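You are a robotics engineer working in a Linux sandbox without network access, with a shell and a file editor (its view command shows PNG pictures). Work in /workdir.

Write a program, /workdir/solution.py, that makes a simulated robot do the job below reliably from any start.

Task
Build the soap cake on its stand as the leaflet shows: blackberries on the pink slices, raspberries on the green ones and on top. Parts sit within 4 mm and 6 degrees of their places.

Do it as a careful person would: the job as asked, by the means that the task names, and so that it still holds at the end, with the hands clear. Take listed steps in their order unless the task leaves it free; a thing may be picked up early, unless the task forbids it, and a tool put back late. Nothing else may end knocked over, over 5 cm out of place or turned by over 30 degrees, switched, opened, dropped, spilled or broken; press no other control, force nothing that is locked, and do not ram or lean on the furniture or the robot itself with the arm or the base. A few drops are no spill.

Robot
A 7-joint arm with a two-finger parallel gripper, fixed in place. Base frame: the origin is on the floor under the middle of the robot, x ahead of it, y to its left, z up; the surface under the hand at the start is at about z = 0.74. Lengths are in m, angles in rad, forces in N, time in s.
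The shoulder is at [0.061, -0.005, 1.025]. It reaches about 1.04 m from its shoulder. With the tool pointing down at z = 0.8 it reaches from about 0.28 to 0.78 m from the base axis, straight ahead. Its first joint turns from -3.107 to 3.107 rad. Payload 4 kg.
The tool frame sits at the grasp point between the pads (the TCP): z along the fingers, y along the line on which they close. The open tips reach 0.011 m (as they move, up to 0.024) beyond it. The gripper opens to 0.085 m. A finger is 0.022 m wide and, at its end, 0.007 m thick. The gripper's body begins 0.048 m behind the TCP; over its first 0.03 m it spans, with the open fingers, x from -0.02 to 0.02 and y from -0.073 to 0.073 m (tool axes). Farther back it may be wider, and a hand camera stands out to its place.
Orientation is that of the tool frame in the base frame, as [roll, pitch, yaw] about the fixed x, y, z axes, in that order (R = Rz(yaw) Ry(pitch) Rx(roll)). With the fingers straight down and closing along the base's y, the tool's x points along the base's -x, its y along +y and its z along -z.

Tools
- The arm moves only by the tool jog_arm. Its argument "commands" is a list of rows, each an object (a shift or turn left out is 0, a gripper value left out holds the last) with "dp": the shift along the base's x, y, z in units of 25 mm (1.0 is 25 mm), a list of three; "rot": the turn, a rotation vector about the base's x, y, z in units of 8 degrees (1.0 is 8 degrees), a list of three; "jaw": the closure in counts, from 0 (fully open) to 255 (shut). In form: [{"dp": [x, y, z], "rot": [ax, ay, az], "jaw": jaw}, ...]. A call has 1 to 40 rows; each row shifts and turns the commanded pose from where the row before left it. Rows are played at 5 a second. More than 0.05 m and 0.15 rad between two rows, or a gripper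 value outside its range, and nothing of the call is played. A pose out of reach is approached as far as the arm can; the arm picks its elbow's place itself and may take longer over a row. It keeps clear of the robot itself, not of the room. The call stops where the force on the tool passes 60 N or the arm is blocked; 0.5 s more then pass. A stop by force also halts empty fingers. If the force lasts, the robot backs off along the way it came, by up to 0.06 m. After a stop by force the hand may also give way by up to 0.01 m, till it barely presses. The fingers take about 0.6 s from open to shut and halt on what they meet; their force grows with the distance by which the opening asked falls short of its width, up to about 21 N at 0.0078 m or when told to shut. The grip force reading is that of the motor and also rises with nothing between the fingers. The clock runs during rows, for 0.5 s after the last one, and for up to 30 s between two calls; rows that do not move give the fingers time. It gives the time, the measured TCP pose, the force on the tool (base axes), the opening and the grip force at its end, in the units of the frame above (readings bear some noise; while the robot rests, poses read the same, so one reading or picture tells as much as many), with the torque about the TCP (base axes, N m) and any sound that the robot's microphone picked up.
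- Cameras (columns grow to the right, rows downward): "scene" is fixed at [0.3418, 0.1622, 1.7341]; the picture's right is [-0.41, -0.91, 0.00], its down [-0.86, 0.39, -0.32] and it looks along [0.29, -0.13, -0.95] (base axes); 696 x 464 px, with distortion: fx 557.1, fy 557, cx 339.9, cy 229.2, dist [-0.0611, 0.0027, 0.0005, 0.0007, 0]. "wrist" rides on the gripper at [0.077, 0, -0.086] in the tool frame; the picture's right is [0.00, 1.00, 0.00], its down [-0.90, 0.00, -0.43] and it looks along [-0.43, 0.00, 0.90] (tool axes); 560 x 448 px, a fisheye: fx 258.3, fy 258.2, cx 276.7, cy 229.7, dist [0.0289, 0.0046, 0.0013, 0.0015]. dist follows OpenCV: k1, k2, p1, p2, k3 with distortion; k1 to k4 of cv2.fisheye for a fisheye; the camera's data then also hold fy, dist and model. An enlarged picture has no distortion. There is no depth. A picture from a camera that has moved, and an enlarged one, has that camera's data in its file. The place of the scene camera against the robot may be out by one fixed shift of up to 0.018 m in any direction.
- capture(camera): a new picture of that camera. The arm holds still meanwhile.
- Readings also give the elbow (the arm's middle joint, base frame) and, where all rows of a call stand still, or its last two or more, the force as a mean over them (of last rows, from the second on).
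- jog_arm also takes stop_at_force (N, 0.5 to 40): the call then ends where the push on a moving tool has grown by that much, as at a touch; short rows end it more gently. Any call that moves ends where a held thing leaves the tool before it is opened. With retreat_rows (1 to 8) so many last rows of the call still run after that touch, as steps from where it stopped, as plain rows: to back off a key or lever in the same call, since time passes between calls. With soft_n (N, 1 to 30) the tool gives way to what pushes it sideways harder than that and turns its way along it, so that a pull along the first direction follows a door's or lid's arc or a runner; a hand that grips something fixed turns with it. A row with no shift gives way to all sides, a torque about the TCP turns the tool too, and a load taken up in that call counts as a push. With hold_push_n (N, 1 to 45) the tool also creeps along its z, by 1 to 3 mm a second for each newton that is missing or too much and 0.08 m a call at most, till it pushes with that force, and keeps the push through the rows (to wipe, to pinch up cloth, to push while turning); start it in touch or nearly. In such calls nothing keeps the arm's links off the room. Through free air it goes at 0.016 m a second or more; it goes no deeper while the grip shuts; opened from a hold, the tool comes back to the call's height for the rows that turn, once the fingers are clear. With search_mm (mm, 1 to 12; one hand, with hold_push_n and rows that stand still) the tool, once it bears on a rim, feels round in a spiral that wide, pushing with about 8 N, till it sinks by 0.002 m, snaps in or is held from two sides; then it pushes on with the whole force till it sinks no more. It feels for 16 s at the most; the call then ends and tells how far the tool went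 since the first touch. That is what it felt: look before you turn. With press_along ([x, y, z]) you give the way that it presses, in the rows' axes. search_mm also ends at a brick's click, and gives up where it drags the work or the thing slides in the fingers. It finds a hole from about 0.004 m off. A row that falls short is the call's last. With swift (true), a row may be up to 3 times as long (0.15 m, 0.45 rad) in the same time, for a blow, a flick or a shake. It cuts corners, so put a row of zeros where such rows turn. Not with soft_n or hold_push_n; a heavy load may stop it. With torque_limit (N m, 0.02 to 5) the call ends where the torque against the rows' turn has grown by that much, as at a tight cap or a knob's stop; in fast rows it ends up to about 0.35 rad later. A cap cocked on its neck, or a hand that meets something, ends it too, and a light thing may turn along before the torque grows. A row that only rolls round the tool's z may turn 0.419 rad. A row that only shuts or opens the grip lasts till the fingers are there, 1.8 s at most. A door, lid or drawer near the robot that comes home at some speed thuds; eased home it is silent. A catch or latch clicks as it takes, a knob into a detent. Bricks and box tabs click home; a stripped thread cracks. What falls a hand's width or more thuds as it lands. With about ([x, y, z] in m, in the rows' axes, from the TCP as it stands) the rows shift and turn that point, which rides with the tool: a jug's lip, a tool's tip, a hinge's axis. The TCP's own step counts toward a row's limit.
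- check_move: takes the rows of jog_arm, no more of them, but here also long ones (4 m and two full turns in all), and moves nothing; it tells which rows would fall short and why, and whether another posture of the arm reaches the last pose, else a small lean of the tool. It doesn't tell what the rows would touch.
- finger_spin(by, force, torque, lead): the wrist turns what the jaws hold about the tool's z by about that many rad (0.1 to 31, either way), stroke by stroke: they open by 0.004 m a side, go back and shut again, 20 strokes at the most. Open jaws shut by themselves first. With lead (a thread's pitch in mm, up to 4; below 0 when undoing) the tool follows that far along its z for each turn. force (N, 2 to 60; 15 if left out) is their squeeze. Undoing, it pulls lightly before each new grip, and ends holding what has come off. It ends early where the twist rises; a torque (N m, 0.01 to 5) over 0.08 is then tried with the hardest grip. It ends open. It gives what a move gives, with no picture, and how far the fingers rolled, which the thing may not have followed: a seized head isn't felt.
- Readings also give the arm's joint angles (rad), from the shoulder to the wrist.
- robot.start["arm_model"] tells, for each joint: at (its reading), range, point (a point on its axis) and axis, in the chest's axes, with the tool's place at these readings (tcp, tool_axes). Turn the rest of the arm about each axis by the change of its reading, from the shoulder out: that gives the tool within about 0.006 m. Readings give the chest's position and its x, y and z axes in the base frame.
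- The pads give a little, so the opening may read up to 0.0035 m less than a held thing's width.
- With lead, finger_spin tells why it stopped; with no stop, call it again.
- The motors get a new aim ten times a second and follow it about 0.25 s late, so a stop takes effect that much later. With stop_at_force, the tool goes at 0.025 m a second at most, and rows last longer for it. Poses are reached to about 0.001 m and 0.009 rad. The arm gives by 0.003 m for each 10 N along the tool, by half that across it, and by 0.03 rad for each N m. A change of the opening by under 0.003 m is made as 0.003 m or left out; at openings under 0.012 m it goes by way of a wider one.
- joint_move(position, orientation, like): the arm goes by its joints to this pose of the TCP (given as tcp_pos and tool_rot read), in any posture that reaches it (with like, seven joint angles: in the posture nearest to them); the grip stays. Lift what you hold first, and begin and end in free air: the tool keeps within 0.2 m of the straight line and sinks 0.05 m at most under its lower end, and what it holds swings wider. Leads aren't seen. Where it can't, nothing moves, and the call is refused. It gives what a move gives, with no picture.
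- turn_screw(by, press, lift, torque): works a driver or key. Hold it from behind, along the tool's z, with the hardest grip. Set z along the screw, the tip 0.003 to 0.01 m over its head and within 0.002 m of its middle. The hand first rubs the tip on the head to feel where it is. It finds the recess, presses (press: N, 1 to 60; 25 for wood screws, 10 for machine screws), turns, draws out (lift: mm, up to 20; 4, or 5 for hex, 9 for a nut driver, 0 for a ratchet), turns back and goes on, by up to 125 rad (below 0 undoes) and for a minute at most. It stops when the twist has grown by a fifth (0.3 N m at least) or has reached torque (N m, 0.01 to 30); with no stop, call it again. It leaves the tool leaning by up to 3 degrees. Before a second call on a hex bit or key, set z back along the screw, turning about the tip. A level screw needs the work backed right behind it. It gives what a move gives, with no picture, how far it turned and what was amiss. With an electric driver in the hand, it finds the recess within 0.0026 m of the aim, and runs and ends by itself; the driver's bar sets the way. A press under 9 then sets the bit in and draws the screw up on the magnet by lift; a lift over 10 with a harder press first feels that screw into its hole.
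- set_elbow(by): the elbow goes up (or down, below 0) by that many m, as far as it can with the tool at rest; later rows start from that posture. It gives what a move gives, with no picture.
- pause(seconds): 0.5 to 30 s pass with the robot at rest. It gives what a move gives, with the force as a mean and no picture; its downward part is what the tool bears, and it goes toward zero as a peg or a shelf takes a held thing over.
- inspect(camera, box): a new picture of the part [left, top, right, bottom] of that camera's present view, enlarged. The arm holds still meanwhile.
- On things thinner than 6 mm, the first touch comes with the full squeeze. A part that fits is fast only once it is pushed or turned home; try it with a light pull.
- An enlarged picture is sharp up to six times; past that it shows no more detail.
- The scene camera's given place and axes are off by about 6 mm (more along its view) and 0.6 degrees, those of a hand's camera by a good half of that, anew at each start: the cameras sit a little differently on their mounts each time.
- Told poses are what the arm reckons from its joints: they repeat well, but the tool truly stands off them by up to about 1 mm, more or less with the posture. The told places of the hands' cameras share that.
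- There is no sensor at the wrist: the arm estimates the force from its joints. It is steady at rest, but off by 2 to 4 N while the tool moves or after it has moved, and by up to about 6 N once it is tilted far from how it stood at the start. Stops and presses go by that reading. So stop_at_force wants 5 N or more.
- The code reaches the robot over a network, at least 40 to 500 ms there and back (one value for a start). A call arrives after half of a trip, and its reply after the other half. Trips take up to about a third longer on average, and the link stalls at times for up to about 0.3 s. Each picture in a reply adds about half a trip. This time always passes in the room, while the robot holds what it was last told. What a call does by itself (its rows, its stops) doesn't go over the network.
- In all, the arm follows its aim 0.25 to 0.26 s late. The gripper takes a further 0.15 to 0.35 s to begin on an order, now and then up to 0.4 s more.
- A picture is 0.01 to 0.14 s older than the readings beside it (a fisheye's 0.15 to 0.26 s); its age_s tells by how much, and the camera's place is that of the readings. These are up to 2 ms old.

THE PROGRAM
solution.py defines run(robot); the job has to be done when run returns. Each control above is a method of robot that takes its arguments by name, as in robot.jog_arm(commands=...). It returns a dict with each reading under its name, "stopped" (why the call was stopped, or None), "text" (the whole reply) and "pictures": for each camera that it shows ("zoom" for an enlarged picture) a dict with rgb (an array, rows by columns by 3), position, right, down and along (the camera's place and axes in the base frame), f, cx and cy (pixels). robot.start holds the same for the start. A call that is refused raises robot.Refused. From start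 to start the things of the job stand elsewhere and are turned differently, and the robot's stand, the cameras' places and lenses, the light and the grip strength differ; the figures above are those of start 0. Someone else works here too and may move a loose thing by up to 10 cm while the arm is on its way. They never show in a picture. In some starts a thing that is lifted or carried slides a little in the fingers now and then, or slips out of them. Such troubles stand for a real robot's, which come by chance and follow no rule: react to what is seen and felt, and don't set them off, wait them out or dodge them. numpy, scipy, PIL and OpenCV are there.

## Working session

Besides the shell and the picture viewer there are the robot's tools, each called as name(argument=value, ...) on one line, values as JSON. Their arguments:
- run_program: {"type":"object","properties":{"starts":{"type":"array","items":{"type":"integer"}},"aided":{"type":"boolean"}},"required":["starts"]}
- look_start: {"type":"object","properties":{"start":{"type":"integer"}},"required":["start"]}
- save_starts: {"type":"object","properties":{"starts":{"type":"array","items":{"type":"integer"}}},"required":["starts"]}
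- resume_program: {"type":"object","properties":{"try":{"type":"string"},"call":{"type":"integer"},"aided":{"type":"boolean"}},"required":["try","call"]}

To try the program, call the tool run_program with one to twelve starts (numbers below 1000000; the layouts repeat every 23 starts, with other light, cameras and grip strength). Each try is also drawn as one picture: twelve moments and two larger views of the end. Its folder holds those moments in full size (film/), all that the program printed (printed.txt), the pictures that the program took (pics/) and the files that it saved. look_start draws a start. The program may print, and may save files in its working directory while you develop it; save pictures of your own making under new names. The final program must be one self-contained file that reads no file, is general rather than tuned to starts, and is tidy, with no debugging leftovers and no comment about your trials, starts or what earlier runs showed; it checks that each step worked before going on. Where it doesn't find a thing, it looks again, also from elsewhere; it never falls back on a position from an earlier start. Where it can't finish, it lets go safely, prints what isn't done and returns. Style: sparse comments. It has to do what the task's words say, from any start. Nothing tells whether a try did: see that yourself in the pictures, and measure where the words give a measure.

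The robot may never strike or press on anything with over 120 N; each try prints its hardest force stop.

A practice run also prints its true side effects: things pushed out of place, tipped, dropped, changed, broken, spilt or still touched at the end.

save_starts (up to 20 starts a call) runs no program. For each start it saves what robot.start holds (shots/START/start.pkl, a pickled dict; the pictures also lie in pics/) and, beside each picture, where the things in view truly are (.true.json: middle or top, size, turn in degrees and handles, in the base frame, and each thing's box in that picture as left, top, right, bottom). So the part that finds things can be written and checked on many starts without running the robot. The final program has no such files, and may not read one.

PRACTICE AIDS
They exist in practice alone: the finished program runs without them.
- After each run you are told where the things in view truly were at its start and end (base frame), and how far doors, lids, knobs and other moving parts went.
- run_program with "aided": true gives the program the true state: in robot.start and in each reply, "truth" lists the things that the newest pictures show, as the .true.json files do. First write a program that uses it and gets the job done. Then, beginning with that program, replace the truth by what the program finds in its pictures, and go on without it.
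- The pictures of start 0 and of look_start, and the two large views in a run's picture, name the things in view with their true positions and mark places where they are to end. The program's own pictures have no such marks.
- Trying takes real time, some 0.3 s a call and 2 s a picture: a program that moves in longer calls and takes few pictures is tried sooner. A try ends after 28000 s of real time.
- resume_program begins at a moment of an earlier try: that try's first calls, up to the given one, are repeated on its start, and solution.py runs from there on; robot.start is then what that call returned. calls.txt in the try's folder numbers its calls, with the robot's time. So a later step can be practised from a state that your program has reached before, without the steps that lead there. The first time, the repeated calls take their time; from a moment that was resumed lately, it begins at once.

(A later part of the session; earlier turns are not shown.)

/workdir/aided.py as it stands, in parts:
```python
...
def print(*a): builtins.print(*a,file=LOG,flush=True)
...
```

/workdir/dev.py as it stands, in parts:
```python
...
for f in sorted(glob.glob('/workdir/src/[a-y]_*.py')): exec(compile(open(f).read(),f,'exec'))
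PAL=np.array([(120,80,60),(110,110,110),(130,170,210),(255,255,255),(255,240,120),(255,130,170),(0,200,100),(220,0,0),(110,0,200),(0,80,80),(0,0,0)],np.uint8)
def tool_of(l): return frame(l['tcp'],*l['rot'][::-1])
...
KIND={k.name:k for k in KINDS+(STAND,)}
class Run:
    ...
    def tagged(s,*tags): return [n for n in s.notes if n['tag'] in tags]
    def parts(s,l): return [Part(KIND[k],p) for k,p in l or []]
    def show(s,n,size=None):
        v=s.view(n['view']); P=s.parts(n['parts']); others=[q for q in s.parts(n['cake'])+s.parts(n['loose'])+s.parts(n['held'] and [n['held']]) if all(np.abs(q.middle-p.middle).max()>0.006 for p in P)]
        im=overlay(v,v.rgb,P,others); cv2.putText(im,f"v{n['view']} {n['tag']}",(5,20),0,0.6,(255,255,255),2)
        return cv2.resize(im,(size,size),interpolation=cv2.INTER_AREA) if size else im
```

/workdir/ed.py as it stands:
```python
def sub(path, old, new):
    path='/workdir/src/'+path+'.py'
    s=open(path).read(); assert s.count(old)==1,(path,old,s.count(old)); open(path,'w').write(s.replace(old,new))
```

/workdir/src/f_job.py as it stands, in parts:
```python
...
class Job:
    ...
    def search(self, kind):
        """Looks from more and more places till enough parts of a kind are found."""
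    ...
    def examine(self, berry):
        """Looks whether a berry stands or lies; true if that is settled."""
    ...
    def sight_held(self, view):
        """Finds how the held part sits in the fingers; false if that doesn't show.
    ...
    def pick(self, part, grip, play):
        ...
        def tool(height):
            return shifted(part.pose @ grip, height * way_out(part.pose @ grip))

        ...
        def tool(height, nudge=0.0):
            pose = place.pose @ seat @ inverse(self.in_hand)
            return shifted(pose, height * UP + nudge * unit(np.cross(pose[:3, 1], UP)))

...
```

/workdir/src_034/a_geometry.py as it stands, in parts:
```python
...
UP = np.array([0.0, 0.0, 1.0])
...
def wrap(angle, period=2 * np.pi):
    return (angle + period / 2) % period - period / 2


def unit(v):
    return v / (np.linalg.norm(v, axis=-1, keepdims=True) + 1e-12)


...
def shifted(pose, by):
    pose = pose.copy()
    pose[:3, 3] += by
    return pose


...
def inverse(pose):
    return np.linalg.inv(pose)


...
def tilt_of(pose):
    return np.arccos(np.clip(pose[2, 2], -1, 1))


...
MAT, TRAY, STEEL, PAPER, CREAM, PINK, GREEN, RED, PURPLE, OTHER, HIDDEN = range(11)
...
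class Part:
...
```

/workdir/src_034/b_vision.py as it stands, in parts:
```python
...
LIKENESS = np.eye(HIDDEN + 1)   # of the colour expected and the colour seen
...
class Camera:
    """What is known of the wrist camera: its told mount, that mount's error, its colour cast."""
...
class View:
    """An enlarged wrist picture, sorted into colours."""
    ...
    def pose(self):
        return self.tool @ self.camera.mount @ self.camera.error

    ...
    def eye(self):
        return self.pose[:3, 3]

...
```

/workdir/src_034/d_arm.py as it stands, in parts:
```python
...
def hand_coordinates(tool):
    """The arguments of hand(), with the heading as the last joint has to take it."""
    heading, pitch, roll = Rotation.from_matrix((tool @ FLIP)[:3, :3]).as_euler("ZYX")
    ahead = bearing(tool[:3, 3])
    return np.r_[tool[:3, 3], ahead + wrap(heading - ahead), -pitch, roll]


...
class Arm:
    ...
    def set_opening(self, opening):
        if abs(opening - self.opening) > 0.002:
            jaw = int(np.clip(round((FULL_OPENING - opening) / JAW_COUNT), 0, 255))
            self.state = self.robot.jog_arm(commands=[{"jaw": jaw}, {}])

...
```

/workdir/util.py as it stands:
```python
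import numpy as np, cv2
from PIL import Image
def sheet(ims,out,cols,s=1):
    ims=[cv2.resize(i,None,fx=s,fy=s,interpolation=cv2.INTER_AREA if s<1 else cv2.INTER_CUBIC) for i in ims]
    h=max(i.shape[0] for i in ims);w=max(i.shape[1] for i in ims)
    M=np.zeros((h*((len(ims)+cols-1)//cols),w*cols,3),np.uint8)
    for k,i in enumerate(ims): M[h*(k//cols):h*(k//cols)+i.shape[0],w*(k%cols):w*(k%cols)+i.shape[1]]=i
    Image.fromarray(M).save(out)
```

View /workdir/v.png

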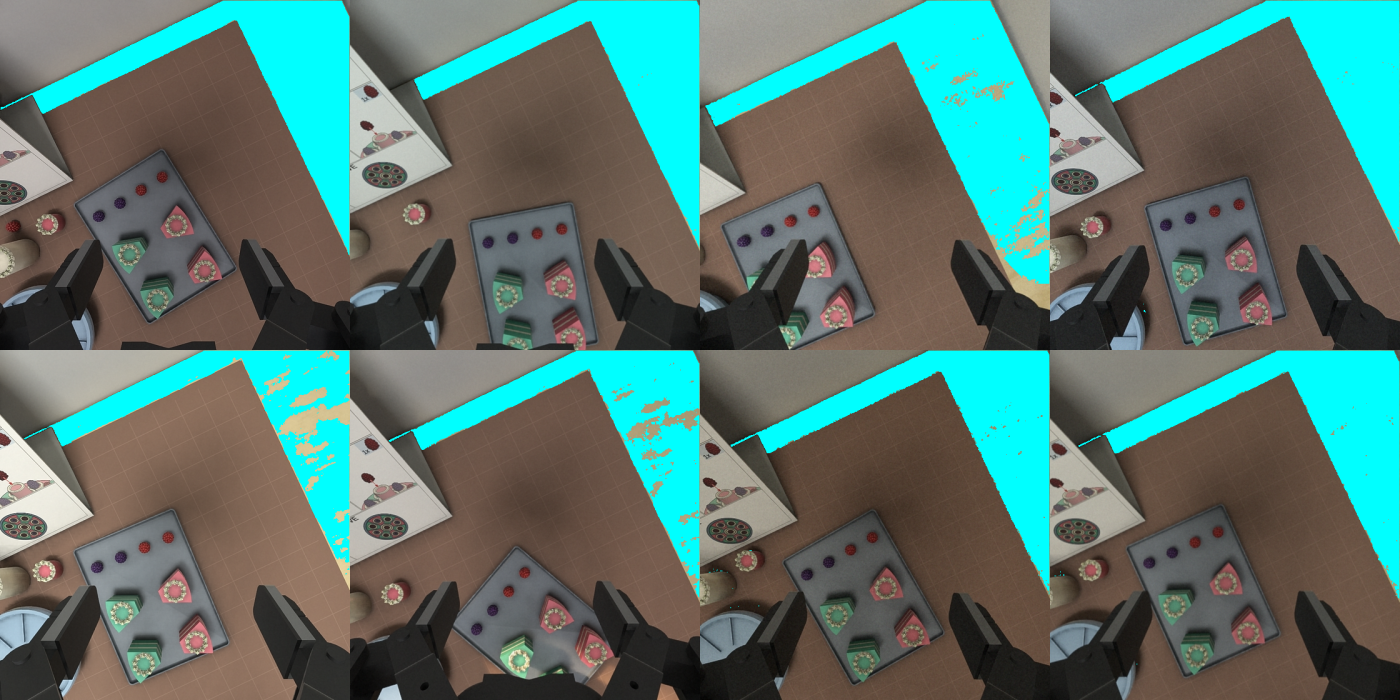

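```bash
cd /workdir && cat src/e_plan.py; cat src/z_debug.py | head -90
```

```text
# ---------------------------------------------------------------- planning grips

HOVER = 0.07
PLAY, RELEASE, TIGHT = 0.012, 0.008, 0.005   # how much wider than a part the fingers open
FLATTEST = -0.3   # the upward part of the direction of the fingers
CORNERS = 0.020   # how far a slice's outer corners lie behind its middle
TURNS = np.radians(range(0, 360, 20))


def closing_turns(kind):
    return TURNS if kind.round else (-np.pi / 2, np.pi / 2)


def top_grips(kind):
    """Tool poses, in the part's axes, that hold it from above, each with a cost.

    The more the hand leans, the nearer the pads' lowest corner comes to the part's axis.
    A slice that is hemmed in can be taken by its upper edges or by its two outer corners."""
    berry = kind in BERRIES
    leans = np.arange(0, 1.1, 0.15) if kind.round else (0, -0.15, 0.15, -0.3, 0.3)
    for turn, lean in itertools.product(closing_turns(kind), leans):
        side = np.copysign(0.011, lean)
        corner = -side * np.exp(-abs(lean) / (0.2 if berry else 0.45)), 0, kind.grip_height
        grip = frame(yaw=turn) @ hand(corner, 0, lean) @ frame((side, 0, -tip_depth(kind.width)))
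        yield grip, (8 if berry else 3) * abs(lean)
        if berry and not lean:
            yield shifted(grip, (RING_HEIGHT + 0.001 - kind.grip_height) * UP), 20
        if not kind.round:
            high, across = frame(0.014 * UP), frame((CORNERS, 0, 0), np.pi / 2)
            for change, cost in ((high, 15), (across, 20), (high @ across, 35)):
                yield change @ grip, cost + 3 * abs(lean)


def slanting_grips(kind):
    """Tool poses that hold a part from any side, for one that has fallen over."""
    widest = 0.003 * UP if kind in BERRIES else kind.solid.middle
    leans = np.radians(range(-180, 180, 15))
    holds = [(0, 0.008, 0), (0, 0.005, 1), (0.004, 0.005, 2), (-0.004, 0.005, 2)]
    holds += [] if kind.round else [(0, 0.001, 3), (0, -0.003, 4)]
    for turn, lean, (aside, depth, cost) in itertools.product(closing_turns(kind), leans, holds):
        yield hand(widest, turn, lean) @ frame((aside, 0, depth - tip_depth(kind.width))), cost
    if not kind.round:
        corners = widest + (CORNERS + 0.003, 0, 0)
        for turn, lean in itertools.product((0, np.pi), leans):
            if abs(np.sin(lean)) > 0.4:
                aside = np.copysign(0.011, -np.sin(2 * lean))
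                yield hand(corners, turn, lean) @ frame((aside, 0, -tip_depth(SLICE_SIZE[1]))), 5
            end_on = hand(widest, lean, 0, turn - np.pi / 2)
            yield end_on @ frame((0, 0, 0.004 - tip_depth(SLICE_SIZE[2]))), 8


def lying_turns(kind):
    """The ways of lying from which a part can be raised in one grip."""
    if kind.round:
        return [frame(pitch=BERRY_REST if kind in BERRIES else np.pi / 2)]
    return [frame(pitch=-np.pi / 8, roll=side * np.pi / 2) for side in (1, -1)]


def way_out(tool):
    """The steepest way along which open fingers leave a part."""
    return unit(UP - tool[2, 1] * tool[:3, 1])


class Planner:
    def __init__(self, bench, arm):
        self.bench, self.camera, self.snags = bench, arm.camera, arm.snags

    def effort(self, part, pose, grip, play):
        """How awkward it is to hold the part so at this pose; infinite where it can't be done."""
        tool = pose @ grip
        if tool[2, 2] > FLATTEST:
            return np.inf
        reach = max(strain(tool), strain(shifted(tool, HOVER * way_out(tool))))
        room = elbow_room(tool, self.bench.shelf)
        snags = sum(np.linalg.norm((tool - snag)[:2, 3]) < 0.03 and abs(tool[:3, 1] @ snag[:3, 1]) > 0.9
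                    for snag in self.snags)
        if reach > 1 or room < ELBOW_ROOM or snags > 2:
            return np.inf
        points = apply(tool, np.vstack([hand_points(part.kind.across(grip) + more) for more in (0, play)]))
        gap = self.bench.clearance(points, but=part) + 0.003 * (play == TIGHT)
        if gap < 0.0004 or points[:, 2].min() < self.bench.level(pose[:3, 3]) + 0.001:
            return np.inf
        eye = (tool @ self.camera.mount)[:3, 3]
        hidden = screened(eye, apply(pose, part.kind.body.corners), self.bench.things(but=part)).mean()
        cramped = (0.004 + 0.03 * snags) / gap + 20 * max(0.2 - room, 0) + 4 * snags
        return reach ** 2 + reach ** 8 + cramped + 2 * hidden + 12 * abs(tool[2, 1])

    def seat(self, part, grip, places):
        """The least effort of setting the part in one of the places, that place and the pose in it."""
        best = np.inf, None, None
        if grip[2, 2] > -0.75 or part.doubtful or part.kind.across(grip) != part.kind.width:
            return best
        above = 0.0
        if part.kind in BERRIES:
            above = max(RING_HEIGHT + 0.0012 - apply(grip, hand_points(part.kind.width))[:, 2].min(), 0)
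        for place, turn in itertools.product(places, TURNS if part.kind.round else [0]):
            pose = frame(above * UP, turn)
            effort = self.effort(part, place.pose @ pose, grip, RELEASE)
            if effort < best[0]:
                best = effort, place, pose
        return best

    def lying_poses(self, part, spot):
        """Poses in which the part can lie at a spot, each with the effort of raising it from there."""
        kind, poses = part.kind, []
        for turn in lying_turns(kind):
            grips = [grip for grip, _ in slanting_grips(kind)
                     if grip[2, 2] < (-0.45 if kind in BERRIES else -0.6) and (turn @ grip)[2, 2] < -0.6
                     and not (kind.round and abs((turn @ grip)[2, 1]) > 0.1)]
            for yaw in TURNS:
                pose = frame(spot - apply(turn, kind.body.corners)[:, 2].min() * UP, yaw) @ turn
                poses.append((pose, min([self.effort(part, pose, grip, PLAY) for grip in grips] + [20])))
        if not kind.round:
            poses += [(frame(spot, yaw, pitch), 40 + 20 * abs(np.cos(yaw - bearing(spot))))
                      for pitch in (np.pi / 2, np.pi) for yaw in TURNS]
        return poses

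    def rest(self, part, grip, spot, lying):
        """The least effort of setting the part down at a spot, and that pose.

        It is to end upright if it can, or else to lie so that the next grip can raise it."""
        kind, closing = part.kind, grip[:3, 1]
        tilts = np.array([0, 0.5, -0.5, 1, -1]) * (0.5 if kind in BERRIES else 0.25)
        options = [(frame(spot, yaw) @ twist(np.r_[0, 0, 0, tilt * closing]), 15 * abs(tilt))
                   for tilt, yaw in itertools.product(tilts, TURNS)]
        rolls = np.arctan2(closing[0], closing[1]) + np.array([0, np.pi]) if kind.round else [0]
        for (pose, raising), roll, tilt in itertools.product(lying, rolls, (0, 0.5, -0.5)):
            pose = pose @ frame(yaw=roll) @ twist(np.r_[0, 0, 0, tilt * closing])
            options.append((pose, 20 + raising + 15 * abs(tilt)))
        best = np.inf, None
        for pose, cost in sorted(options, key=lambda option: option[1]):
            if best[0] < cost:
                break
            if (pose @ grip)[2, 2] > FLATTEST:
                continue
            foot = apply(pose, kind.body.corners)[:, 2].min()
            tips = apply(pose @ grip, hand_points(kind.across(grip) + RELEASE))[:, 2].min()
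            drop = max(foot + 0.0012 - tips, 0)
            pose = shifted(pose, (spot[2] - foot + drop) * UP)
            effort = self.effort(part, pose, grip, RELEASE) + cost + (drop / 0.003) ** 2
            if not kind.round and cost < 20:
                effort += 2 * abs(np.sin(yaw_of(pose) - bearing(spot)))
            if effort < best[0]:
                best = effort, pose
        return best

    def possible_grips(self, parts, family, play=PLAY):
        options = [(self.effort(part, part.pose, grip, play) + cost, part, grip)
                   for part in parts for grip, cost in family(part.kind)]
        return sorted((option for option in options if option[0] < np.inf), key=lambda option: option[0])

    def best_grip(self, places, play):
        """The part to take next and the grip on it, or None.

        Where none can go straight to its place, one is to be set down better, or else one in its way."""
        parts = self.bench.parts_for(places[0])
        options = self.possible_grips(parts, top_grips, play)
        totals = [effort + self.seat(part, grip, places)[0] for effort, part, grip in options[:10]]
        if min(totals, default=np.inf) == np.inf:
            fallen = [part for part in parts if tilt_of(part.pose) > 0.15]
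            options = options[:10] + self.possible_grips(fallen, slanting_grips, play)[:100]
            options = options or self.possible_grips(self.bench.neighbours(parts), top_grips, play)[:10]
            spots = {part: self.bench.free_spot(but=part) for part in {option[1] for option in options}}
            lying = {part: self.lying_poses(part, spot) for part, spot in spots.items()}
            totals = [effort + self.rest(part, grip, spots[part], lying[part])[0]
                      for effort, part, grip in options]
        return options[np.argmin(totals)][1:] if min(totals, default=np.inf) < np.inf else None

    def choose(self, places):
        """A part, a grip and the play for it, or None; tight fingers that may brush things come last."""
        for play in (PLAY, TIGHT):
            best = self.best_grip(places, play)
            if best:
                return (*best, play)
        return None

    def way_to_drag(self, part):
        """A pose of the shut hand on top of a hemmed-in part, and the shift that gives it most room."""
        corners, clearance = part.corners, self.bench.clearance
        top = corners[corners[:, 2] > corners[:, 2].max() - 0.003].mean(0)
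        shift = max(circle(0.05, count=18), key=lambda shift: sum(
            clearance(corners + share * shift, but=part) for share in (0.25, 0.5, 1))
            - 0.1 * abs(np.linalg.norm((top + shift)[:2]) - 0.55))
        tools = [hand(top, turn, lean) @ frame(-tip_depth(0) * UP) for turn in TURNS for lean in (0, 0.25)]
        for tool in sorted(tools, key=strain):
            if all(strain(pose) < 1 and elbow_room(pose, self.bench.shelf) > ELBOW_ROOM
                   and clearance(apply(pose, hand_points(0)), but=part) > 0.003
                   for pose in (tool, shifted(tool, shift))):
                return tool, shift
        raise Stuck(f"no {part.kind.name} can be taken")




# DEBUG TAIL
import pickle, time, traceback
_LOG = open("log.txt", "w")
_NOTES, _PICS, _JOB = [], [], []
np.set_printoptions(suppress=True, linewidth=220, precision=2)


def _fmt(v):
    if isinstance(v, (float, np.floating)):
        return f"{v:.4g}" if abs(v) < 0.1 else f"{v:.2f}"
    if isinstance(v, (np.ndarray, list)):
        return "[" + " ".join(f"{x:.1f}" for x in np.ravel(v)) + "]"
    return str(v)


def note(tag, view=None, parts=(), **values):
    job = _JOB[0]
    name = parts[0].kind.name if parts else ""
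    where = (parts[0].middle * 1000).round(1).tolist() if parts else ""
    print(f"c{_Spy.calls} {tag} {'v%d' % view.index if view else ''} {name} {where}",
          *[f"{k}={_fmt(v)}" for k, v in values.items()], file=_LOG, flush=True)
    _NOTES.append(dict(tag=tag, call=_Spy.calls, view=view and view.index, values=values,
                       parts=[(p.kind.name, p.pose) for p in parts], in_hand=job.in_hand,
                       cake=job.bench and [(p.kind.name, p.pose) for p in job.bench.cake],
                       loose=job.bench and [(p.kind.name, p.pose) for p in job.bench.loose],
                       held=job.held and (job.held.kind.name, job.held.pose)))


class _Spy:
    calls = 0

    def __init__(self, robot):
        self.robot, self.start, self.Refused = robot, robot.start, robot.Refused

    def __getattr__(self, name):
        def call(**kw):
            if _Spy.calls > 1400:
                raise RuntimeError("too many calls")
            reply = getattr(self.robot, name)(**kw)
            _Spy.calls += 1
            if name == "inspect":
                pic = dict(reply["pictures"]["zoom"])
                pic["rgb"] = cv2.imencode(".png", pic["rgb"])[1]
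                _PICS.append(dict(pic=pic, truth=reply.get("truth"), w=_JOB[0].arm.opening))
            elif reply.get("stopped") or "sound" in reply["text"]:
                print(f"c{_Spy.calls}   STOP {name}", reply["stopped"], reply["tcp_pos"], reply["force"],
                      [l for l in reply["text"].split("\n") if "sound" in l], file=_LOG, flush=True)
            if "tcp_pos" in reply:
                _NOTES.append(dict(tag="call", name=name, call=_Spy.calls, kw=kw,
                                   reply={k: v for k, v in reply.items() if k not in ("pictures", "truth", "text")}))
            return reply
        return call


_view_init, _job_init, _run = View.__init__, Job.__init__, run


def _vinit(self, *a):
    _view_init(self, *a)
    self.index = len(_PICS) - 1


def _jinit(self, robot):
    _JOB.append(self)
    _job_init(self, robot)


View.__init__, Job.__init__ = _vinit, _jinit


def run(robot):
    t0 = time.process_time()
    try:
        _run(_Spy(robot))
    except Exception:
        traceback.print_exc(file=_LOG)
        print("CRASH")
    cam = _JOB[0].arm.camera
    print("calls", _Spy.calls, "pics", len(_PICS), "cpu", round(time.process_time() - t0), "sim", _JOB[0].arm.state["time_s"], file=_LOG, flush=True)
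    pickle.dump(dict(notes=_NOTES, pics=_PICS, camera=dict(vars(cam))), open("log.pkl", "wb"))
```

```bash
cd /workdir && cat score.py && cat > e2.py <<'E'
from ed import sub
sub('a_geometry','MAT, TRAY, STEEL, PAPER, CREAM, PINK, GREEN, RED, PURPLE, OTHER, HIDDEN = range(11)','MAT, WOOD, TRAY, STEEL, PAPER, CREAM, PIPING, PINK, GREEN, RED, PURPLE, OTHER, HIDDEN = range(13)')
sub('a_geometry','    TRAY: [(-0.28, 0.19)],','    WOOD: [(-0.1, -0.22)],\n    TRAY: [(-0.28, 0.19)],')
sub('a_geometry','[(-0.52, 0.42), (-0.1, -0.22), (0.28, -0.28)]','[(-0.52, 0.42), (0.28, -0.28)]')
sub('a_geometry','UP, CREAM, 2.5)','UP, PIPING, 2.5)')
sub('a_geometry','unit(out + 0.3 * UP), CREAM, 2)','unit(out + 0.3 * UP), PIPING, 2)')
sub('b_vision','LIKENESS[PINK, MAT] = LIKENESS[CREAM, TRAY] = 0.25\n','LIKENESS[PINK, MAT] = LIKENESS[CREAM, TRAY] = 0.25\nLIKENESS[PIPING] = LIKENESS[CREAM] + 0.7 * LIKENESS[WOOD]\n')
sub('f_job','if min(share, edges) < (0.65 if tilt_of(part.pose) < 0.1 else 0.5):','if min(share + 0.1, edges) < (0.65 if tilt_of(part.pose) < 0.1 else 0.5):')
sub('f_job','''                arm.snags.append(tool(0))
                self.bench.loose.remove(part)''','''                self.bench.loose.remove(part)''')
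sub('f_job','''            arm.snags.append(tool(0))
            arm.set_opening(max''','''            arm.set_opening(max''')
sub('f_job','''        if not (part.doubtful and tilt_of(part.pose) < 0.3 and self.examine(part)):
            self.pick(part, grip, play)
''','''        if part.doubtful and tilt_of(part.pose) < 0.3 and self.examine(part):
            return
        try:
            self.pick(part, grip, play)
        except Surprise:
            self.arm.snags.append(part.pose @ grip)
            raise
''')
E
python e2.py; sed -i 's/^PAL=np.array(\[(120,80,60),(110,110,110),(130,170,210),(255,255,255),(255,240,120),/PAL=np.array([(120,80,60),(200,160,60),(110,110,110),(130,170,210),(255,255,255),(255,240,120),(255,240,120),/' dev.py; grep -n "PAL=" dev.py | cut -c1-150
```

```text
from dev import *
# end state: truth (where listed) and own measures
for run in sys.argv[1:]:
    R=Run(run); M=[n for n in R.tagged('measure') if n['values']['n']>=2]
    if not M: print(run,'no check'); continue
    v=M[-1]['view']; M=[n for n in M if n['view']==v]
    T=list({tuple(t['centre']):t for k in range(3) for t in R.D['pics'][min(v+k,len(R.D['pics'])-1)]['truth'] or []}.values())
    st=[t for t in T if t['name']=='cake stand']; out=''
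    if st:
        c=np.array(st[0]['centre'])[:2]; y0=np.radians(st[0]['yaw'])+np.pi/2; worst={}
        for t in T:
            d=np.array(t['centre'])[:2]-c; a=np.arctan2(d[1],d[0]); k=np.round(wrap(a-y0)/(np.pi/4)); b=y0+k*np.pi/4; u=np.array([np.cos(b),np.sin(b)])
            if 'slice' in t['name']:
                e=np.linalg.norm(np.r_[d-0.056*u,t['centre'][2]-0.813]); ang=max(abs(wrap(t['yaw']-np.degrees(b),360)),t['tilt']); key='slice'
            elif 'berry' in t['name'] and np.linalg.norm(d)>0.02: e=np.linalg.norm(np.r_[d-0.0572*u,t['centre'][2]-0.8435]); ang=t['tilt']; key='berry'
            else: continue
            w=worst.setdefault(key,[0,0,0]); w[0]+=1; w[1]=max(w[1],round(e*1000,1)); w[2]=max(w[2],round(ang))
        out=' '.join(f"{k} n={w[0]} {w[1]}mm {w[2]}deg" for k,w in worst.items())
    own=[(n['parts'][0][0],n['values']['used']) for n in M]
    top=[u for (k,u),n in zip(own,M) if k in('core','tier') or n['parts'][0][1][2,3]>0.87]
    print(run,out,'| own n',len(M),'max',round(max(u for k,u in own),2),'top',np.round(top,2).tolist(),'|',open(f'runs/{run}/printed.txt').read().strip().split('\n')[-1][:80])
6:PAL=np.array([(120,80,60),(200,160,60),(110,110,110),(130,170,210),(255,255,255),(255,240,120),(255,240,120),(255,130,170),(0,200,100),(220,0,0),(11
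```

```bash
cd /workdir && cat > t52.py <<'E'
from dev import *
# berry errors: radial/tangential/z against nominal, and against own slice; own measure
allr=[]
for run in sys.argv[1:]:
    R=Run(run); M=[n for n in R.tagged('measure') if n['values']['n']>=2]
    v=M[-1]['view']; M=[n for n in M if n['view']==v]
    T=list({tuple(t['centre']):t for k in range(3) for t in R.D['pics'][min(v+k,len(R.D['pics'])-1)]['truth'] or []}.values())
    st=[t for t in T if t['name']=='cake stand']
    c=np.array(st[0]['centre'])[:2]; y0=np.radians(st[0]['yaw'])+np.pi/2; S={};B={}
    for t in T:
        d=np.array(t['centre'])[:2]-c; a=np.arctan2(d[1],d[0]); k=int(np.round(wrap(a-y0)/(np.pi/4)))%8; b=y0+k*np.pi/4; u=np.array([np.cos(b),np.sin(b)]); w=np.array([-u[1],u[0]])
        if 'slice' in t['name']: S[k]=np.r_[d@u-0.056,d@w,t['centre'][2]-0.813]*1000
        elif 'berry' in t['name'] and np.linalg.norm(d)>0.02: B[k]=(np.r_[d@u-0.0572,d@w,t['centre'][2]-0.8435]*1000,np.array(t['centre']),t['name'])
    for k,(e,p,name) in B.items():
        own=min(M,key=lambda n:np.linalg.norm(R.parts(n['parts'])[0].middle-p))
        allr.append(np.r_[e,S.get(k,[0,0,0])])
        if np.linalg.norm(e)>2.0: print(run,name,e,'slice',S.get(k),'own',own['values']['miss'], 'own-true',(R.parts(own['parts'])[0].middle-p)*1000)
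np.set_printoptions(precision=2)
allr=np.array(allr); print(allr.mean(0),allr.std(0))
E
python t52.py $(ls runs | grep ^034)
```

```text
034_start51 soap blackberry [-0.2 -2.   0.5] slice [ 0. -1.  0.] own [-0.5 -1.4  0.5] own-true [ 0.2 -0.   0.1]
034_start53 soap blackberry [2.9 1.2 0.5] slice [2.2 0.1 0. ] own [1.3 1.5 1. ] own-true [ 0.6 -0.4  0.8]
034_start56 big soap raspberry [ 1.6 -1.5  0.5] slice [ 0.6 -0.9  0. ] own [ 0.4 -0.1  1.6] own-true [0.3 0.4 1.2]
034_start56 soap blackberry [-0.1 -2.   0.5] slice [ 0.1 -1.   0. ] own [ 0.1 -1.1  1.1] own-true [ 0.4 -0.1  0.7]
034_start56 soap blackberry [-3.1 -1.1  0.5] slice [-1.  -0.1  0. ] own [-2.  -0.5  0.1] own-true [ 0.1  0.1 -0.3]
034_start57 big soap raspberry [0.3 2.1 0.5] slice [0.8 1.3 0. ] own [-0.5  1.5  0.2] own-true [-0.3  0.  -0.2]
[ 0.24 -0.02  0.5   0.42 -0.11  0.  ] [0.88 0.76 0.   0.7  0.48 0.  ]
```

```bash
cd /workdir && for r in 034_start53 034_start47 034_start55; do echo $r; grep -E " measure .*slice" runs/$r/log.txt | sed -e 's/  */ /g' | awk '{print $1,$4,$6,$7,$9,$13,$14,$15,$16}' | sed -e 's/miss=//' | awk '{printf "%s | ", $0; if (NR%4==0) print ""}' | head -9; done
```

```text
034_start53
c40 pink [552.2, 92.2, n=1 [0.2 -0.3 0.4] used=0.12 | c64 pink [542.1, -20.7, n=1 [-0.1 0.1 0.5] used=0.12 | c83 pink [603.4, 31.0, n=1 [0.0 -0.0 0.2] used=0.05867 | c108 pink [491.1, 41.1, n=1 [-0.0 0.1 0.3] used=0.08706 | 
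c117 pink [602.8, 31.1, n=3 [-0.4 -0.9 0.1] used=0.21 | c117 pink [551.7, 92.4, n=3 [0.5 -0.4 0.3] used=0.18 | c117 pink [491.6, 41.1, n=3 [-0.3 -1.0 0.2] used=0.27 | c117 pink [542.1, -19.9, n=3 [0.1 -0.8 0.3] used=0.23 | 
c135 green [590.1, 71.7, n=1 [-0.1 -0.6 0.2] used=0.16 | c152 green [583.5, -6.9, n=1 [-0.3 -0.3 0.6] used=0.18 | c170 green [511.0, 79.3, n=1 [0.1 -0.7 0.7] used=0.24 | c659 green [504.0, -0.4, n=1 [-0.2 -0.5 0.6] used=0.20 | 
c670 pink [602.5, 31.2, n=3 [-0.9 -0.6 0.4] used=0.25 | c670 pink [551.6, 92.1, n=3 [-0.5 -0.2 0.6] used=0.20 | c670 pink [491.7, 41.3, n=3 [-0.6 -1.2 0.2] used=0.29 | c670 pink [542.1, -19.8, n=3 [-0.1 -0.8 0.3] used=0.22 | 
c670 green [589.6, 72.2, n=3 [-0.7 -0.6 0.5] used=0.20 | c670 green [510.7, 78.9, n=3 [-0.3 0.1 0.5] used=0.19 | c670 green [504.3, 0.4, n=3 [-0.4 -0.7 0.2] used=0.21 | c670 green [583.0, -6.8, n=3 [-0.3 -0.9 0.2] used=0.23 | 
c692 pink [602.5, 31.2, n=3 [-0.7 -0.9 0.4] used=0.29 | c692 pink [551.7, 92.3, n=3 [-0.4 -0.5 0.6] used=0.18 | c692 pink [491.7, 41.1, n=3 [-0.6 -0.7 0.2] used=0.20 | c692 pink [541.9, -19.6, n=3 [-0.2 -0.9 0.2] used=0.25 | 
c692 green [589.7, 72.2, n=3 [-0.9 -0.7 0.3] used=0.23 | c692 green [510.6, 79.1, n=3 [-0.1 -0.1 0.3] used=0.11 | c692 green [504.2, 0.7, n=3 [-0.6 -1.0 0.2] used=0.25 | c692 green [583.0, -7.0, n=3 [0.2 -1.2 0.1] used=0.30 | 
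c721 pink [602.4, 31.1, n=3 [-0.9 -1.1 0.6] used=0.34 | c721 pink [551.5, 92.5, n=3 [0.7 -0.0 0.3] used=0.15 | c721 pink [490.5, 41.3, n=3 [0.3 -1.0 0.6] used=0.32 | c721 pink [541.9, -20.2, n=3 [0.8 -0.8 0.6] used=0.32 | 
c721 green [589.7, 72.0, n=3 [-0.6 -0.7 0.5] used=0.25 | c721 green [510.7, 79.0, n=3 [-0.2 -0.3 0.7] used=0.20 | c721 green [502.9, -0.6, n=3 [1.4 -0.7 0.6] used=0.47 | c721 green [583.0, -6.9, n=3 [0.2 -1.0 0.5] used=0.28 | 
034_start47
c40 pink [561.3, 97.1, n=1 [0.2 -0.2 -0.1] used=0.08253 | c56 pink [559.2, -16.2, n=1 [0.3 0.3 0.1] used=0.08171 | c81 pink [615.8, 39.6, n=1 [-0.0 0.2 0.1] used=0.07592 | c104 pink [504.2, 41.6, n=1 [-0.0 0.3 0.2] used=0.0778 | 
c114 pink [615.6, 39.4, n=3 [-0.7 -0.0 0.4] used=0.16 | c114 pink [561.2, 96.8, n=3 [0.7 0.0 0.4] used=0.15 | c114 pink [504.4, 41.6, n=3 [-0.2 -0.2 0.5] used=0.15 | c114 pink [559.2, -15.8, n=3 [0.2 0.2 0.5] used=0.14 | 
c134 green [520.4, 1.6, n=1 [-0.4 0.2 0.5] used=0.16 | c154 green [521.1, 81.7, n=1 [0.3 -0.8 0.4] used=0.25 | c170 green [600.6, 80.0, n=1 [0.0 -0.1 0.4] used=0.12 | c189 green [599.2, -0.3, n=1 [0.0 -0.4 0.5] used=0.15 | 
c199 pink [615.3, 39.3, n=3 [-1.2 -0.1 0.6] used=0.28 | c199 pink [560.9, 96.5, n=3 [-0.2 0.5 0.6] used=0.16 | c199 pink [504.7, 41.8, n=3 [-0.8 -0.3 0.5] used=0.20 | c199 pink [559.1, -15.8, n=3 [0.1 0.1 0.3] used=0.11 | 
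c199 green [600.3, 79.6, n=3 [-0.3 0.3 0.7] used=0.19 | c199 green [521.4, 81.2, n=3 [-0.4 -0.1 0.7] used=0.23 | c199 green [519.9, 2.1, n=3 [-0.5 -0.9 0.5] used=0.21 | c199 green [599.1, 0.3, n=3 [-0.5 0.3 0.4] used=0.21 | 
c246 pink [615.4, 39.3, n=3 [-0.8 -0.1 0.2] used=0.16 | c246 pink [561.0, 96.5, n=3 [-0.2 0.2 0.3] used=0.12 | c246 pink [502.8, 41.7, n=3 [1.0 -0.2 0.5] used=0.34 | c246 pink [559.1, -15.5, n=3 [-0.5 0.1 0.4] used=0.15 | 
c246 green [600.3, 79.6, n=3 [-0.2 0.0 0.4] used=0.15 | c246 green [520.9, 81.6, n=3 [0.3 -0.3 0.4] used=0.23 | c246 green [518.6, 1.0, n=3 [1.1 -0.8 0.3] used=0.33 | c246 green [599.0, 0.2, n=3 [-0.5 0.4 0.2] used=0.24 | 
c275 pink [615.3, 39.2, n=3 [-1.1 -0.2 0.3] used=0.19 | c275 pink [561.1, 97.0, n=3 [1.4 -0.1 -0.2] used=0.27 | c275 pink [502.7, 41.6, n=3 [0.9 -0.2 0.5] used=0.33 | c275 pink [559.1, -15.6, n=3 [-0.2 0.4 0.5] used=0.14 | 
c275 green [600.5, 79.7, n=3 [0.5 0.1 0.2] used=0.14 | c275 green [520.8, 81.5, n=3 [0.4 -0.4 0.5] used=0.24 | c275 green [518.2, 1.2, n=3 [1.4 -1.5 0.6] used=0.40 | c275 green [599.0, 0.0, n=3 [0.0 0.2 0.3] used=0.11 | 
034_start55
c41 pink [601.8, -32.5, n=1 [0.3 0.2 0.0] used=0.09351 | c60 pink [596.6, 80.0, n=1 [0.1 -0.2 0.0] used=0.04446 | c80 pink [543.1, 21.1, n=1 [0.1 0.1 0.3] used=0.07088 | c101 pink [654.6, 26.6, n=1 [0.1 0.3 0.3] used=0.09727 | 
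c111 pink [654.7, 26.0, n=3 [-0.5 0.2 0.1] used=0.08866 | c111 pink [596.8, 79.6, n=3 [-0.0 -0.0 0.3] used=0.06754 | c111 pink [543.4, 21.6, n=3 [-0.3 0.0 0.6] used=0.18 | c111 pink [601.3, -32.2, n=3 [-0.1 0.1 0.7] used=0.17 | 
c129 green [636.9, 65.5, n=1 [-0.2 0.0 0.3] used=0.07214 | c146 green [558.2, 61.6, n=1 [-0.5 -0.2 0.5] used=0.16 | c163 green [640.0, -13.8, n=1 [-0.4 -0.2 0.2] used=0.10 | c184 green [561.4, -17.8, n=1 [-0.4 -0.2 0.5] used=0.14 | 
c194 pink [654.6, 26.0, n=3 [-0.7 0.4 0.7] used=0.23 | c194 pink [596.8, 79.1, n=3 [-0.8 0.2 0.9] used=0.26 | c194 pink [543.6, 21.7, n=3 [-0.6 -0.2 0.8] used=0.23 | c194 pink [601.4, -32.0, n=3 [-0.6 0.4 0.9] used=0.25 | 
c194 green [636.7, 65.0, n=3 [-0.3 0.6 0.6] used=0.21 | c194 green [558.4, 60.9, n=3 [-1.0 0.5 0.8] used=0.29 | c194 green [561.5, -17.1, n=3 [-0.9 -0.4 0.8] used=0.24 | c194 green [639.8, -14.0, n=3 [-1.0 0.3 0.6] used=0.22 | 
c223 pink [654.6, 25.8, n=3 [-0.9 0.1 0.9] used=0.25 | c223 pink [597.2, 79.3, n=3 [-0.2 -0.4 0.5] used=0.17 | c223 pink [541.6, 21.6, n=3 [1.6 -0.2 0.1] used=0.37 | c223 pink [601.2, -32.2, n=3 [-0.5 0.0 0.7] used=0.19 | 
c223 green [636.8, 64.9, n=3 [-0.3 0.5 0.3] used=0.13 | c223 green [557.9, 61.5, n=3 [-0.3 0.1 0.4] used=0.11 | c223 green [560.3, -18.1, n=3 [0.7 -0.2 0.2] used=0.23 | c223 green [639.8, -14.0, n=3 [-0.8 0.4 0.8] used=0.24 | 
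c233 pink [654.5, 26.0, n=3 [-0.8 0.1 0.7] used=0.21 | c233 pink [597.0, 79.4, n=3 [-0.4 -0.3 0.5] used=0.16 | c233 pink [541.7, 21.7, n=3 [1.3 -0.3 0.3] used=0.34 | c233 pink [601.3, -31.9, n=3 [-0.7 0.2 0.6] used=0.19 | 
c233 green [636.7, 65.1, n=3 [-0.1 0.4 0.3] used=0.11 | c233 green [557.7, 61.8, n=3 [-0.1 0.2 0.4] used=0.11 | c233 green [560.4, -18.0, n=3 [0.6 -0.2 0.3] used=0.19 | c233 green [639.8, -14.1, n=3 [-0.1 0.3 0.4] used=0.13 | 
```

```bash
cd /workdir && cat > t53.py <<'E'
from dev import *
for run in sys.argv[1:]:
    R=Run(run); N=R.notes; out=[]
    idx=[i for i,n in enumerate(N) if n['tag']=='held' and n['parts'][0][0]=='core']
    i=idx[0]
    g=[n for n in N[:i] if n['tag']=='gripped'][-1]
    print(run[4:],'grip slack',g['values']['slack'],'lean %.2f'%g['values']['lean'],end=' ')
    for n in N[i:]:
        V=n.get('values')
        if n['tag']=='held':
            if n['parts'][0][0]!='core': break
            t=R.tools[n['view']]; st=R.parts(n['cake'])[0]
            print('| head %d held'%np.degrees(hand_coordinates(t)[3]),V['shift'],'free %.1f p %.1f'%(V['free'],V['pitch']),end=' ')
        if n['tag']=='put': print('put',V['short'],end=' ')
        if n['tag']=='measure' and V['n']==3 and n['parts'][0][0]=='core':
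            p=R.parts(n['parts'])[0]; st=R.parts(n['cake'])[0]; print('=>',((p.pose[:3,3]-st.pose[:3,3])*1000)[:2],'tilt %.1f'%np.degrees(tilt_of(p.pose)),end=''); break
    print()
E
python t53.py $(ls runs | grep ^034)
```

```text
start46 grip slack [-0.2 -0.6  0.5] lean 0.00 | head -7 held [0.3 0.3 0.2] free -0.6 p 0.3 put [0.2 0.4 0. ] => [ 0.6 -0.3] tilt 0.5
start47 grip slack [-0.1 -0.4  0.2] lean 0.15 | head 0 held [2.2 0.1 1.5] free 1.0 p 5.8 put [ 2.4 -0.2 41.3] | head 0 held [-1.1  0.1 -0.7] free 1.3 p -1.9 put [ 1.2 -0.1 42. ] | head -1 held [-0.2  0.2 -0.2] free 0.1 p -1.0 put [-0.6 -0.8 43.7] | head -1 held [ 1.  -0.1  0.6] free 1.8 p 1.6 put [ 3.4 -0.7 40.3] | head -99 held [-4.  -0.4 -1.1] free 1.3 p -10.2 | head -40 held [-0.1  0.1 -0.1] free 0.1 p 0.4 put [0.5 0.4 0.1] => [ 0.9 -0.8] tilt 0.7
start48 grip slack [-0.1 -0.2  0.4] lean 0.15 | head 0 held [0.4 0.5 0.3] free 0.4 p -0.2 put [ 0.8 -0.4  0. ] => [ 0.4 -0.9] tilt 0.6
start49 grip slack [-0.5 -0.2  0.7] lean 0.15 | head 0 held [ 0.3 -0.   0.2] free 0.7 p -0.0 put [ 0.3 -0.3 -0. ] => [ 0.8 -0.3] tilt 0.4
start50 grip slack [-0.1 -0.2  0.6] lean 0.15 | head -43 held [ 0.3 -0.   0.2] free -0.3 p 0.2 put [ 0.1  0.6 -0.2] => [ 0.  -0.3] tilt 0.8
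start51 grip slack [-0.4  0.4  0.1] lean 0.15 | head 1 held [ 0.7 -0.6  0.5] free -0.4 p 0.2 put [ 1.  -0.2 -0.5] => [ 1.  -1.1] tilt 0.5
start52 grip slack [-0.   0.2  0.9] lean 0.00 | head 0 held [-0.1 -0.1 -0. ] free -0.3 p 0.2 put [-0.4  0.3 -0.2] => [0.3 0.2] tilt 0.5
start53 grip slack [-0.2 -0.1  0.2] lean 0.15 | head 55 held [0.7 0.6 7.5] free 5.9 p 3.6 put [-0.9 -0.1 -1.9] => [-2.6 -2.4] tilt 0.3
start54 grip slack [-0.6 -0.6  0.2] lean 0.30 | head 53 held [ 0.6 -0.3  0.4] free 0.8 p 0.5 put [ 0.3  0.4 -0.1] => [-0.1  0.3] tilt 0.5
start55 grip slack [0.5 0.1 0. ] lean 0.15 | head 2 held [ 0.5 -0.2  3.9] free 2.9 p 5.5 put [ 0.4  0.3 -1.9] => [-2.5 -0.5] tilt 0.5
start56 grip slack [0.5 0.2 0.4] lean 0.15 | head -2 held [0.1 0.2 0.1] free 0.4 p -0.2 put [-0.1  0.5  0. ] => [-0.1 -0.5] tilt 0.8
start57 grip slack [-0.6  0.5 -0. ] lean 0.15 | head -46 held [0.5 0.4 0.3] free 0.1 p -0.0 put [-0.6  0.7  0.4] => [0.4 0.6] tilt 0.6
```

```bash
cd /workdir && grep -h " held " runs/02[3-9]*/log.txt runs/03[04]*/log.txt | grep -v berry | sed -e 's/  */ /g' | python -c "
import sys,re,numpy as np
for l in sys.stdin:
    m=re.search(r'v\d+ (\w+).*edges=([\d.]+).*shift=\[(.*?)\] pitch=(\S+)',l)
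    if m:
        s=np.array(m[3].split(),float)
        if np.linalg.norm(s)>2.5 or abs(float(m[4]))>3: print(m[1],m[2],s.tolist(),m[4],end=' | ')
"; echo; cat > t54.py <<'E'
from dev import *
ims=[]
for run in ('034_start47','034_start53','034_start55'):
    R=Run(run)
    n=[n for n in R.tagged('held') if n['parts'][0][0]=='core'][0]
    ims.append(R.show(n,480))
cv2.imwrite('v.png',np.hstack(ims)[...,::-1])
E
python t54.py
```

```text
tier 0.87 [0.7, 0.0, 0.5] 3.41 | core 0.96 [4.4, 0.5, -2.0] 0.93 | core 0.59 [-0.3, 0.5, -0.3] -4.06 | pink 0.98 [4.3, -0.2, 0.2] -0.25 | tier 0.88 [-0.0, 0.4, -0.0] 4.37 | tier 0.88 [0.5, 0.6, 0.4] 4.46 | core 0.37 [3.3, 0.4, 3.0] -0.66 | tier 0.88 [2.0, 0.5, -3.7] 0.64 | tier 0.86 [0.5, -0.3, 0.4] 3.85 | tier 0.95 [0.2, 0.3, 0.2] 3.15 | tier 0.84 [2.1, 0.5, -3.0] 1.45 | core 1.00 [-3.4, 0.1, 2.7] 0.11 | pink 1.00 [1.2, -0.5, -3.6] 0.51 | green 1.00 [1.1, -0.1, 5.4] -0.60 | green 1.00 [0.8, -0.1, 5.8] -0.73 | green 1.00 [0.3, -0.1, 5.7] -1.01 | green 0.99 [-1.6, -0.0, 8.4] -0.59 | green 0.98 [1.6, -0.3, 1.9] 2.52 | pink 1.00 [1.4, -0.2, -3.4] 0.35 | pink 0.98 [-3.5, -0.1, 1.7] 1.58 | pink 0.98 [-3.1, 0.1, 4.5] 0.99 | core 0.74 [1.1, 0.2, 3.4] 6.45 | pink 1.00 [3.9, 0.0, 3.0] -2.99 | pink 0.34 [-3.4, 1.3, -8.0] 1.01 | pink 0.31 [-4.7, 0.8, -7.8] -0.68 | pink 0.33 [5.7, -0.4, 2.1] -1.68 | pink 0.97 [5.0, -0.7, -0.0] -0.60 | pink 0.87 [-5.7, 1.3, -11.6] 2.64 | pink 0.87 [-5.1, -0.2, 0.4] -3.62 | pink 0.56 [1.2, -0.4, -2.2] -3.21 | pink 0.75 [4.5, -0.4, -3.0] -1.71 | pink 0.89 [-2.9, -2.0, -9.0] 0.21 | pink 0.89 [-1.8, 0.2, -0.4] 3.45 | pink 0.98 [-5.6, 0.1, 2.1] 0.41 | pink 0.84 [5.5, -0.3, 7.8] 0.90 | core 0.62 [2.6, 0.1, 5.1] 2.90 | pink 0.98 [1.8, 0.2, -2.8] 16.39 | pink 0.57 [-4.6, -0.8, -8.8] 2.46 | core 0.65 [2.2, 0.1, 1.5] 5.76 |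 core 0.92 [-4.0, -0.4, -1.1] -10.19 | pink 0.98 [-4.1, 0.6, 2.5] 2.45 | pink 0.98 [-4.4, 0.4, 2.6] 2.27 | green 0.97 [3.5, 0.4, 4.7] 0.55 | pink 0.99 [-0.2, 0.5, 3.5] -3.39 | core 0.84 [0.7, 0.6, 7.5] 3.61 | green 0.98 [2.4, -0.5, 1.1] -0.62 | green 0.97 [3.8, -0.5, 2.5] -0.33 | core 0.79 [0.5, -0.2, 3.9] 5.46 | 
```

View /workdir/v.png

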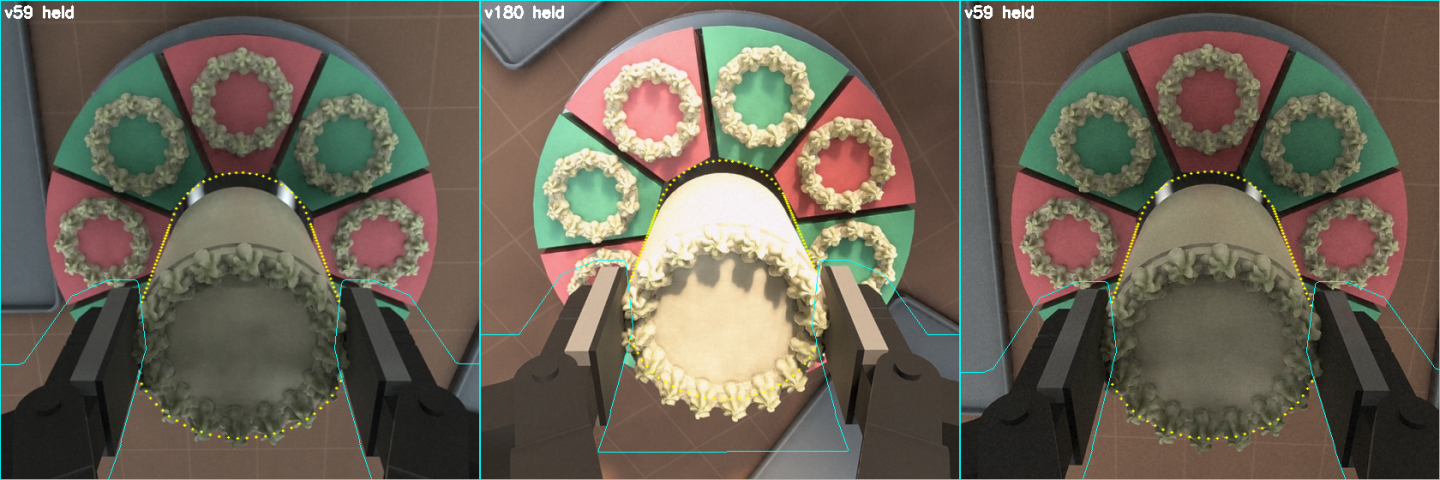

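```bash
cd /workdir && cat > t55.py <<'E'
from dev import *
import os
kindname=sys.argv[1]
cache=f'tmp/held_{kindname}.pkl'
if not os.path.exists(cache):
    C=[]
    for run in sorted(os.listdir('runs')):
        if run[:3] not in ('023','024','027','028','034','033'): continue
        if not os.path.exists(f'runs/{run}/log.pkl'): continue
        R=Run(run); g=None
        for n in R.notes:
            if n['tag']=='gripped': g=n
            if n['tag']=='held' and g is not None:
                if n['parts'][0][0]==kindname and np.linalg.norm((n['parts'][0][1][:3,3]-n['cake'][0][1][:3,3])[:2])<0.1 and g['values']['lean']<0.7:
                    e=R.D['pics'][n['view']]
                    C.append(dict(run=run,v=n['view'],cam=dict(vars(R.cam)),pic=e['pic'],w=e['w'],tool=R.tools[n['view']],in_hand=g['in_hand'],things=n['cake']+n['loose']))
                g=None
    pickle.dump(C,open(cache,'wb'))
C=pickle.load(open(cache,'rb'))
def note(*a,**k):
    global LAST; LAST=k
class B: pass
rng=np.random.default_rng(0); errs=[]; base=[]
for c in C:
    cam=Camera.__new__(Camera); vars(cam).update(c['cam']); pic=dict(c['pic']); pic['rgb']=cv2.imdecode(pic['rgb'],1)
    v=View(cam,pic,c['tool'],c['w']); j=Job.__new__(Job); j.bench=B(); T=[Part(KIND[k],p) for k,p in c['things']]; j.bench.things=lambda: T
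    j.held=Part(KIND[kindname],np.eye(4)); j.in_hand=c['in_hand'].copy(); ok=j.sight_held(v); e0=LAST['edges']
    ref=v.tool@j.in_hand; d0=(ref-v.tool@c['in_hand'])[:3,3]*1000; p0=LAST['pitch']; row=[]
    for a in np.radians([0,45,90,135,180]):
        s=-0.0055*np.array([np.cos(a),0,np.sin(a)])
        j.in_hand=shifted(ref if 0 else inverse(v.tool)@ref,s); k=j.sight_held(v); d=(v.tool@j.in_hand-ref)[:3,3]*1000
        row.append(np.linalg.norm(d[:2]) if k else -1)
    errs.append(row); base.append(np.linalg.norm(d0[:2]))
    if base[-1]>1.5 or max(row)>2 or not ok or min(row)<0: print(c['run'],c['v'],ok,'edges %.2f'%e0,d0,'pitch %.1f'%p0,np.array(row))
errs=np.array(errs); np.set_printoptions(precision=2); print(len(C),'base median',np.median(base).round(2),'slid: median',np.median(errs,0),'>1.9:',(errs>1.9).sum(),'fail',(errs<0).sum())
E
time python t55.py core
```

```text
Traceback (most recent call last):
  File "/workdir/t55.py", line 27, in <module>
    j.held=Part(KIND[kindname],np.eye(4)); j.in_hand=c['in_hand'].copy(); ok=j.sight_held(v); e0=LAST['edges']
                                                                             ~~~~~~~~~~~~^^^
  File "/workdir/src/f_job.py", line 270, in sight_held
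    note("held", view, [part], edges=edges, share=colour_share([view], part, others)[0], free=free, shift=(part.middle - middle) @ view.tool[:3, :3] * 1000, pitch=np.degrees(turn_between(before, part.pose) @ closing))
    ^^^^
NameError: name 'note' is not defined. Did you mean: 'None'?

real	0m3.492s
user	0m1.995s
sys	0m1.427s
```

```bash
cd /workdir && sed -i 's/^class B: pass/import dev; dev.note=note\nclass B: pass/' t55.py && time python t55.py core
```

```text
024_start1 59 True edges 0.90 [-0.  -0.2 -0.1] pitch -0.4 [0.1 4.3 4.8 4.5 4.4]
024_start5 76 True edges 0.88 [ 0.4 -0.4 -0.3] pitch -0.1 [0.  0.1 4.5 4.3 4.5]
028_start27 88 True edges 0.85 [ 0.5 -0.  -0.1] pitch 0.3 [0.3 0.1 6.1 0.  5.9]
028_start29 100 True edges 0.74 [ 5.8 -0.2 -2.9] pitch 6.4 [0.4 5.9 0.4 0.5 0.5]
028_start34 83 True edges 0.88 [ 0.3  0.5 -0.1] pitch 0.0 [0.  0.7 0.  0.  4.6]
034_start46 62 True edges 0.88 [ 0.5 -0.3 -0.2] pitch 0.3 [0.  0.1 7.2 0.1 6.7]
034_start47 59 True edges 0.65 [ 6.2 -0.1 -1. ] pitch 5.8 [0.7 0.8 0.8 0.8 0.8]
034_start47 70 True edges 0.89 [ 0.1 -0.1  0.1] pitch 0.4 [0.1 0.  7.1 0.  7. ]
034_start48 59 True edges 0.89 [ 0.3 -0.4 -0.2] pitch -0.2 [0.1 0.1 4.7 0.  4.5]
034_start49 67 True edges 0.90 [ 0.3  0.  -0.1] pitch -0.0 [0.1 0.2 4.8 0.  4.5]
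034_start50 59 True edges 0.87 [ 0.3 -0.3 -0.2] pitch 0.2 [0.1 3.3 3.7 3.4 3.3]
034_start51 59 True edges 0.91 [ 0.9  0.6 -0.4] pitch 0.2 [0.  0.3 5.5 0.  5.2]
034_start52 72 True edges 0.87 [0.1 0.1 0. ] pitch 0.2 [0.  0.  6.2 0.1 6. ]
034_start53 180 True edges 0.86 [ 0.6  0.1 -0.2] pitch 0.1 [0.6 0.1 4.3 4.7 4.2]
034_start53 199 True edges 0.83 [ 0.7 -0.9 -0.3] pitch 1.0 [0.2 0.2 7.  0.3 6.9]
034_start55 59 True edges 0.79 [ 4.7  0.4 -3.7] pitch 5.5 [4.5 0.5 1.1 0.4 0.3]
034_start55 70 True edges 0.84 [ 0.  -0.1 -0. ] pitch -0.0 [0.  0.  7.1 0.1 6.9]
034_start56 61 True edges 0.91 [ 0.  -0.2 -0.1] pitch -0.2 [0.1 0.  6.6 0.  6.4]
034_start57 59 True edges 0.91 [ 0.  -0.7 -0.2] pitch -0.0 [0.  0.  3.6 3.5 3.4]
21 base median 0.54 slid: median [0.08 0.16 4.7  0.11 4.48] >1.9: 40 fail 0
real	0m5.852s
user	0m5.919s
sys	0m0.124s
```

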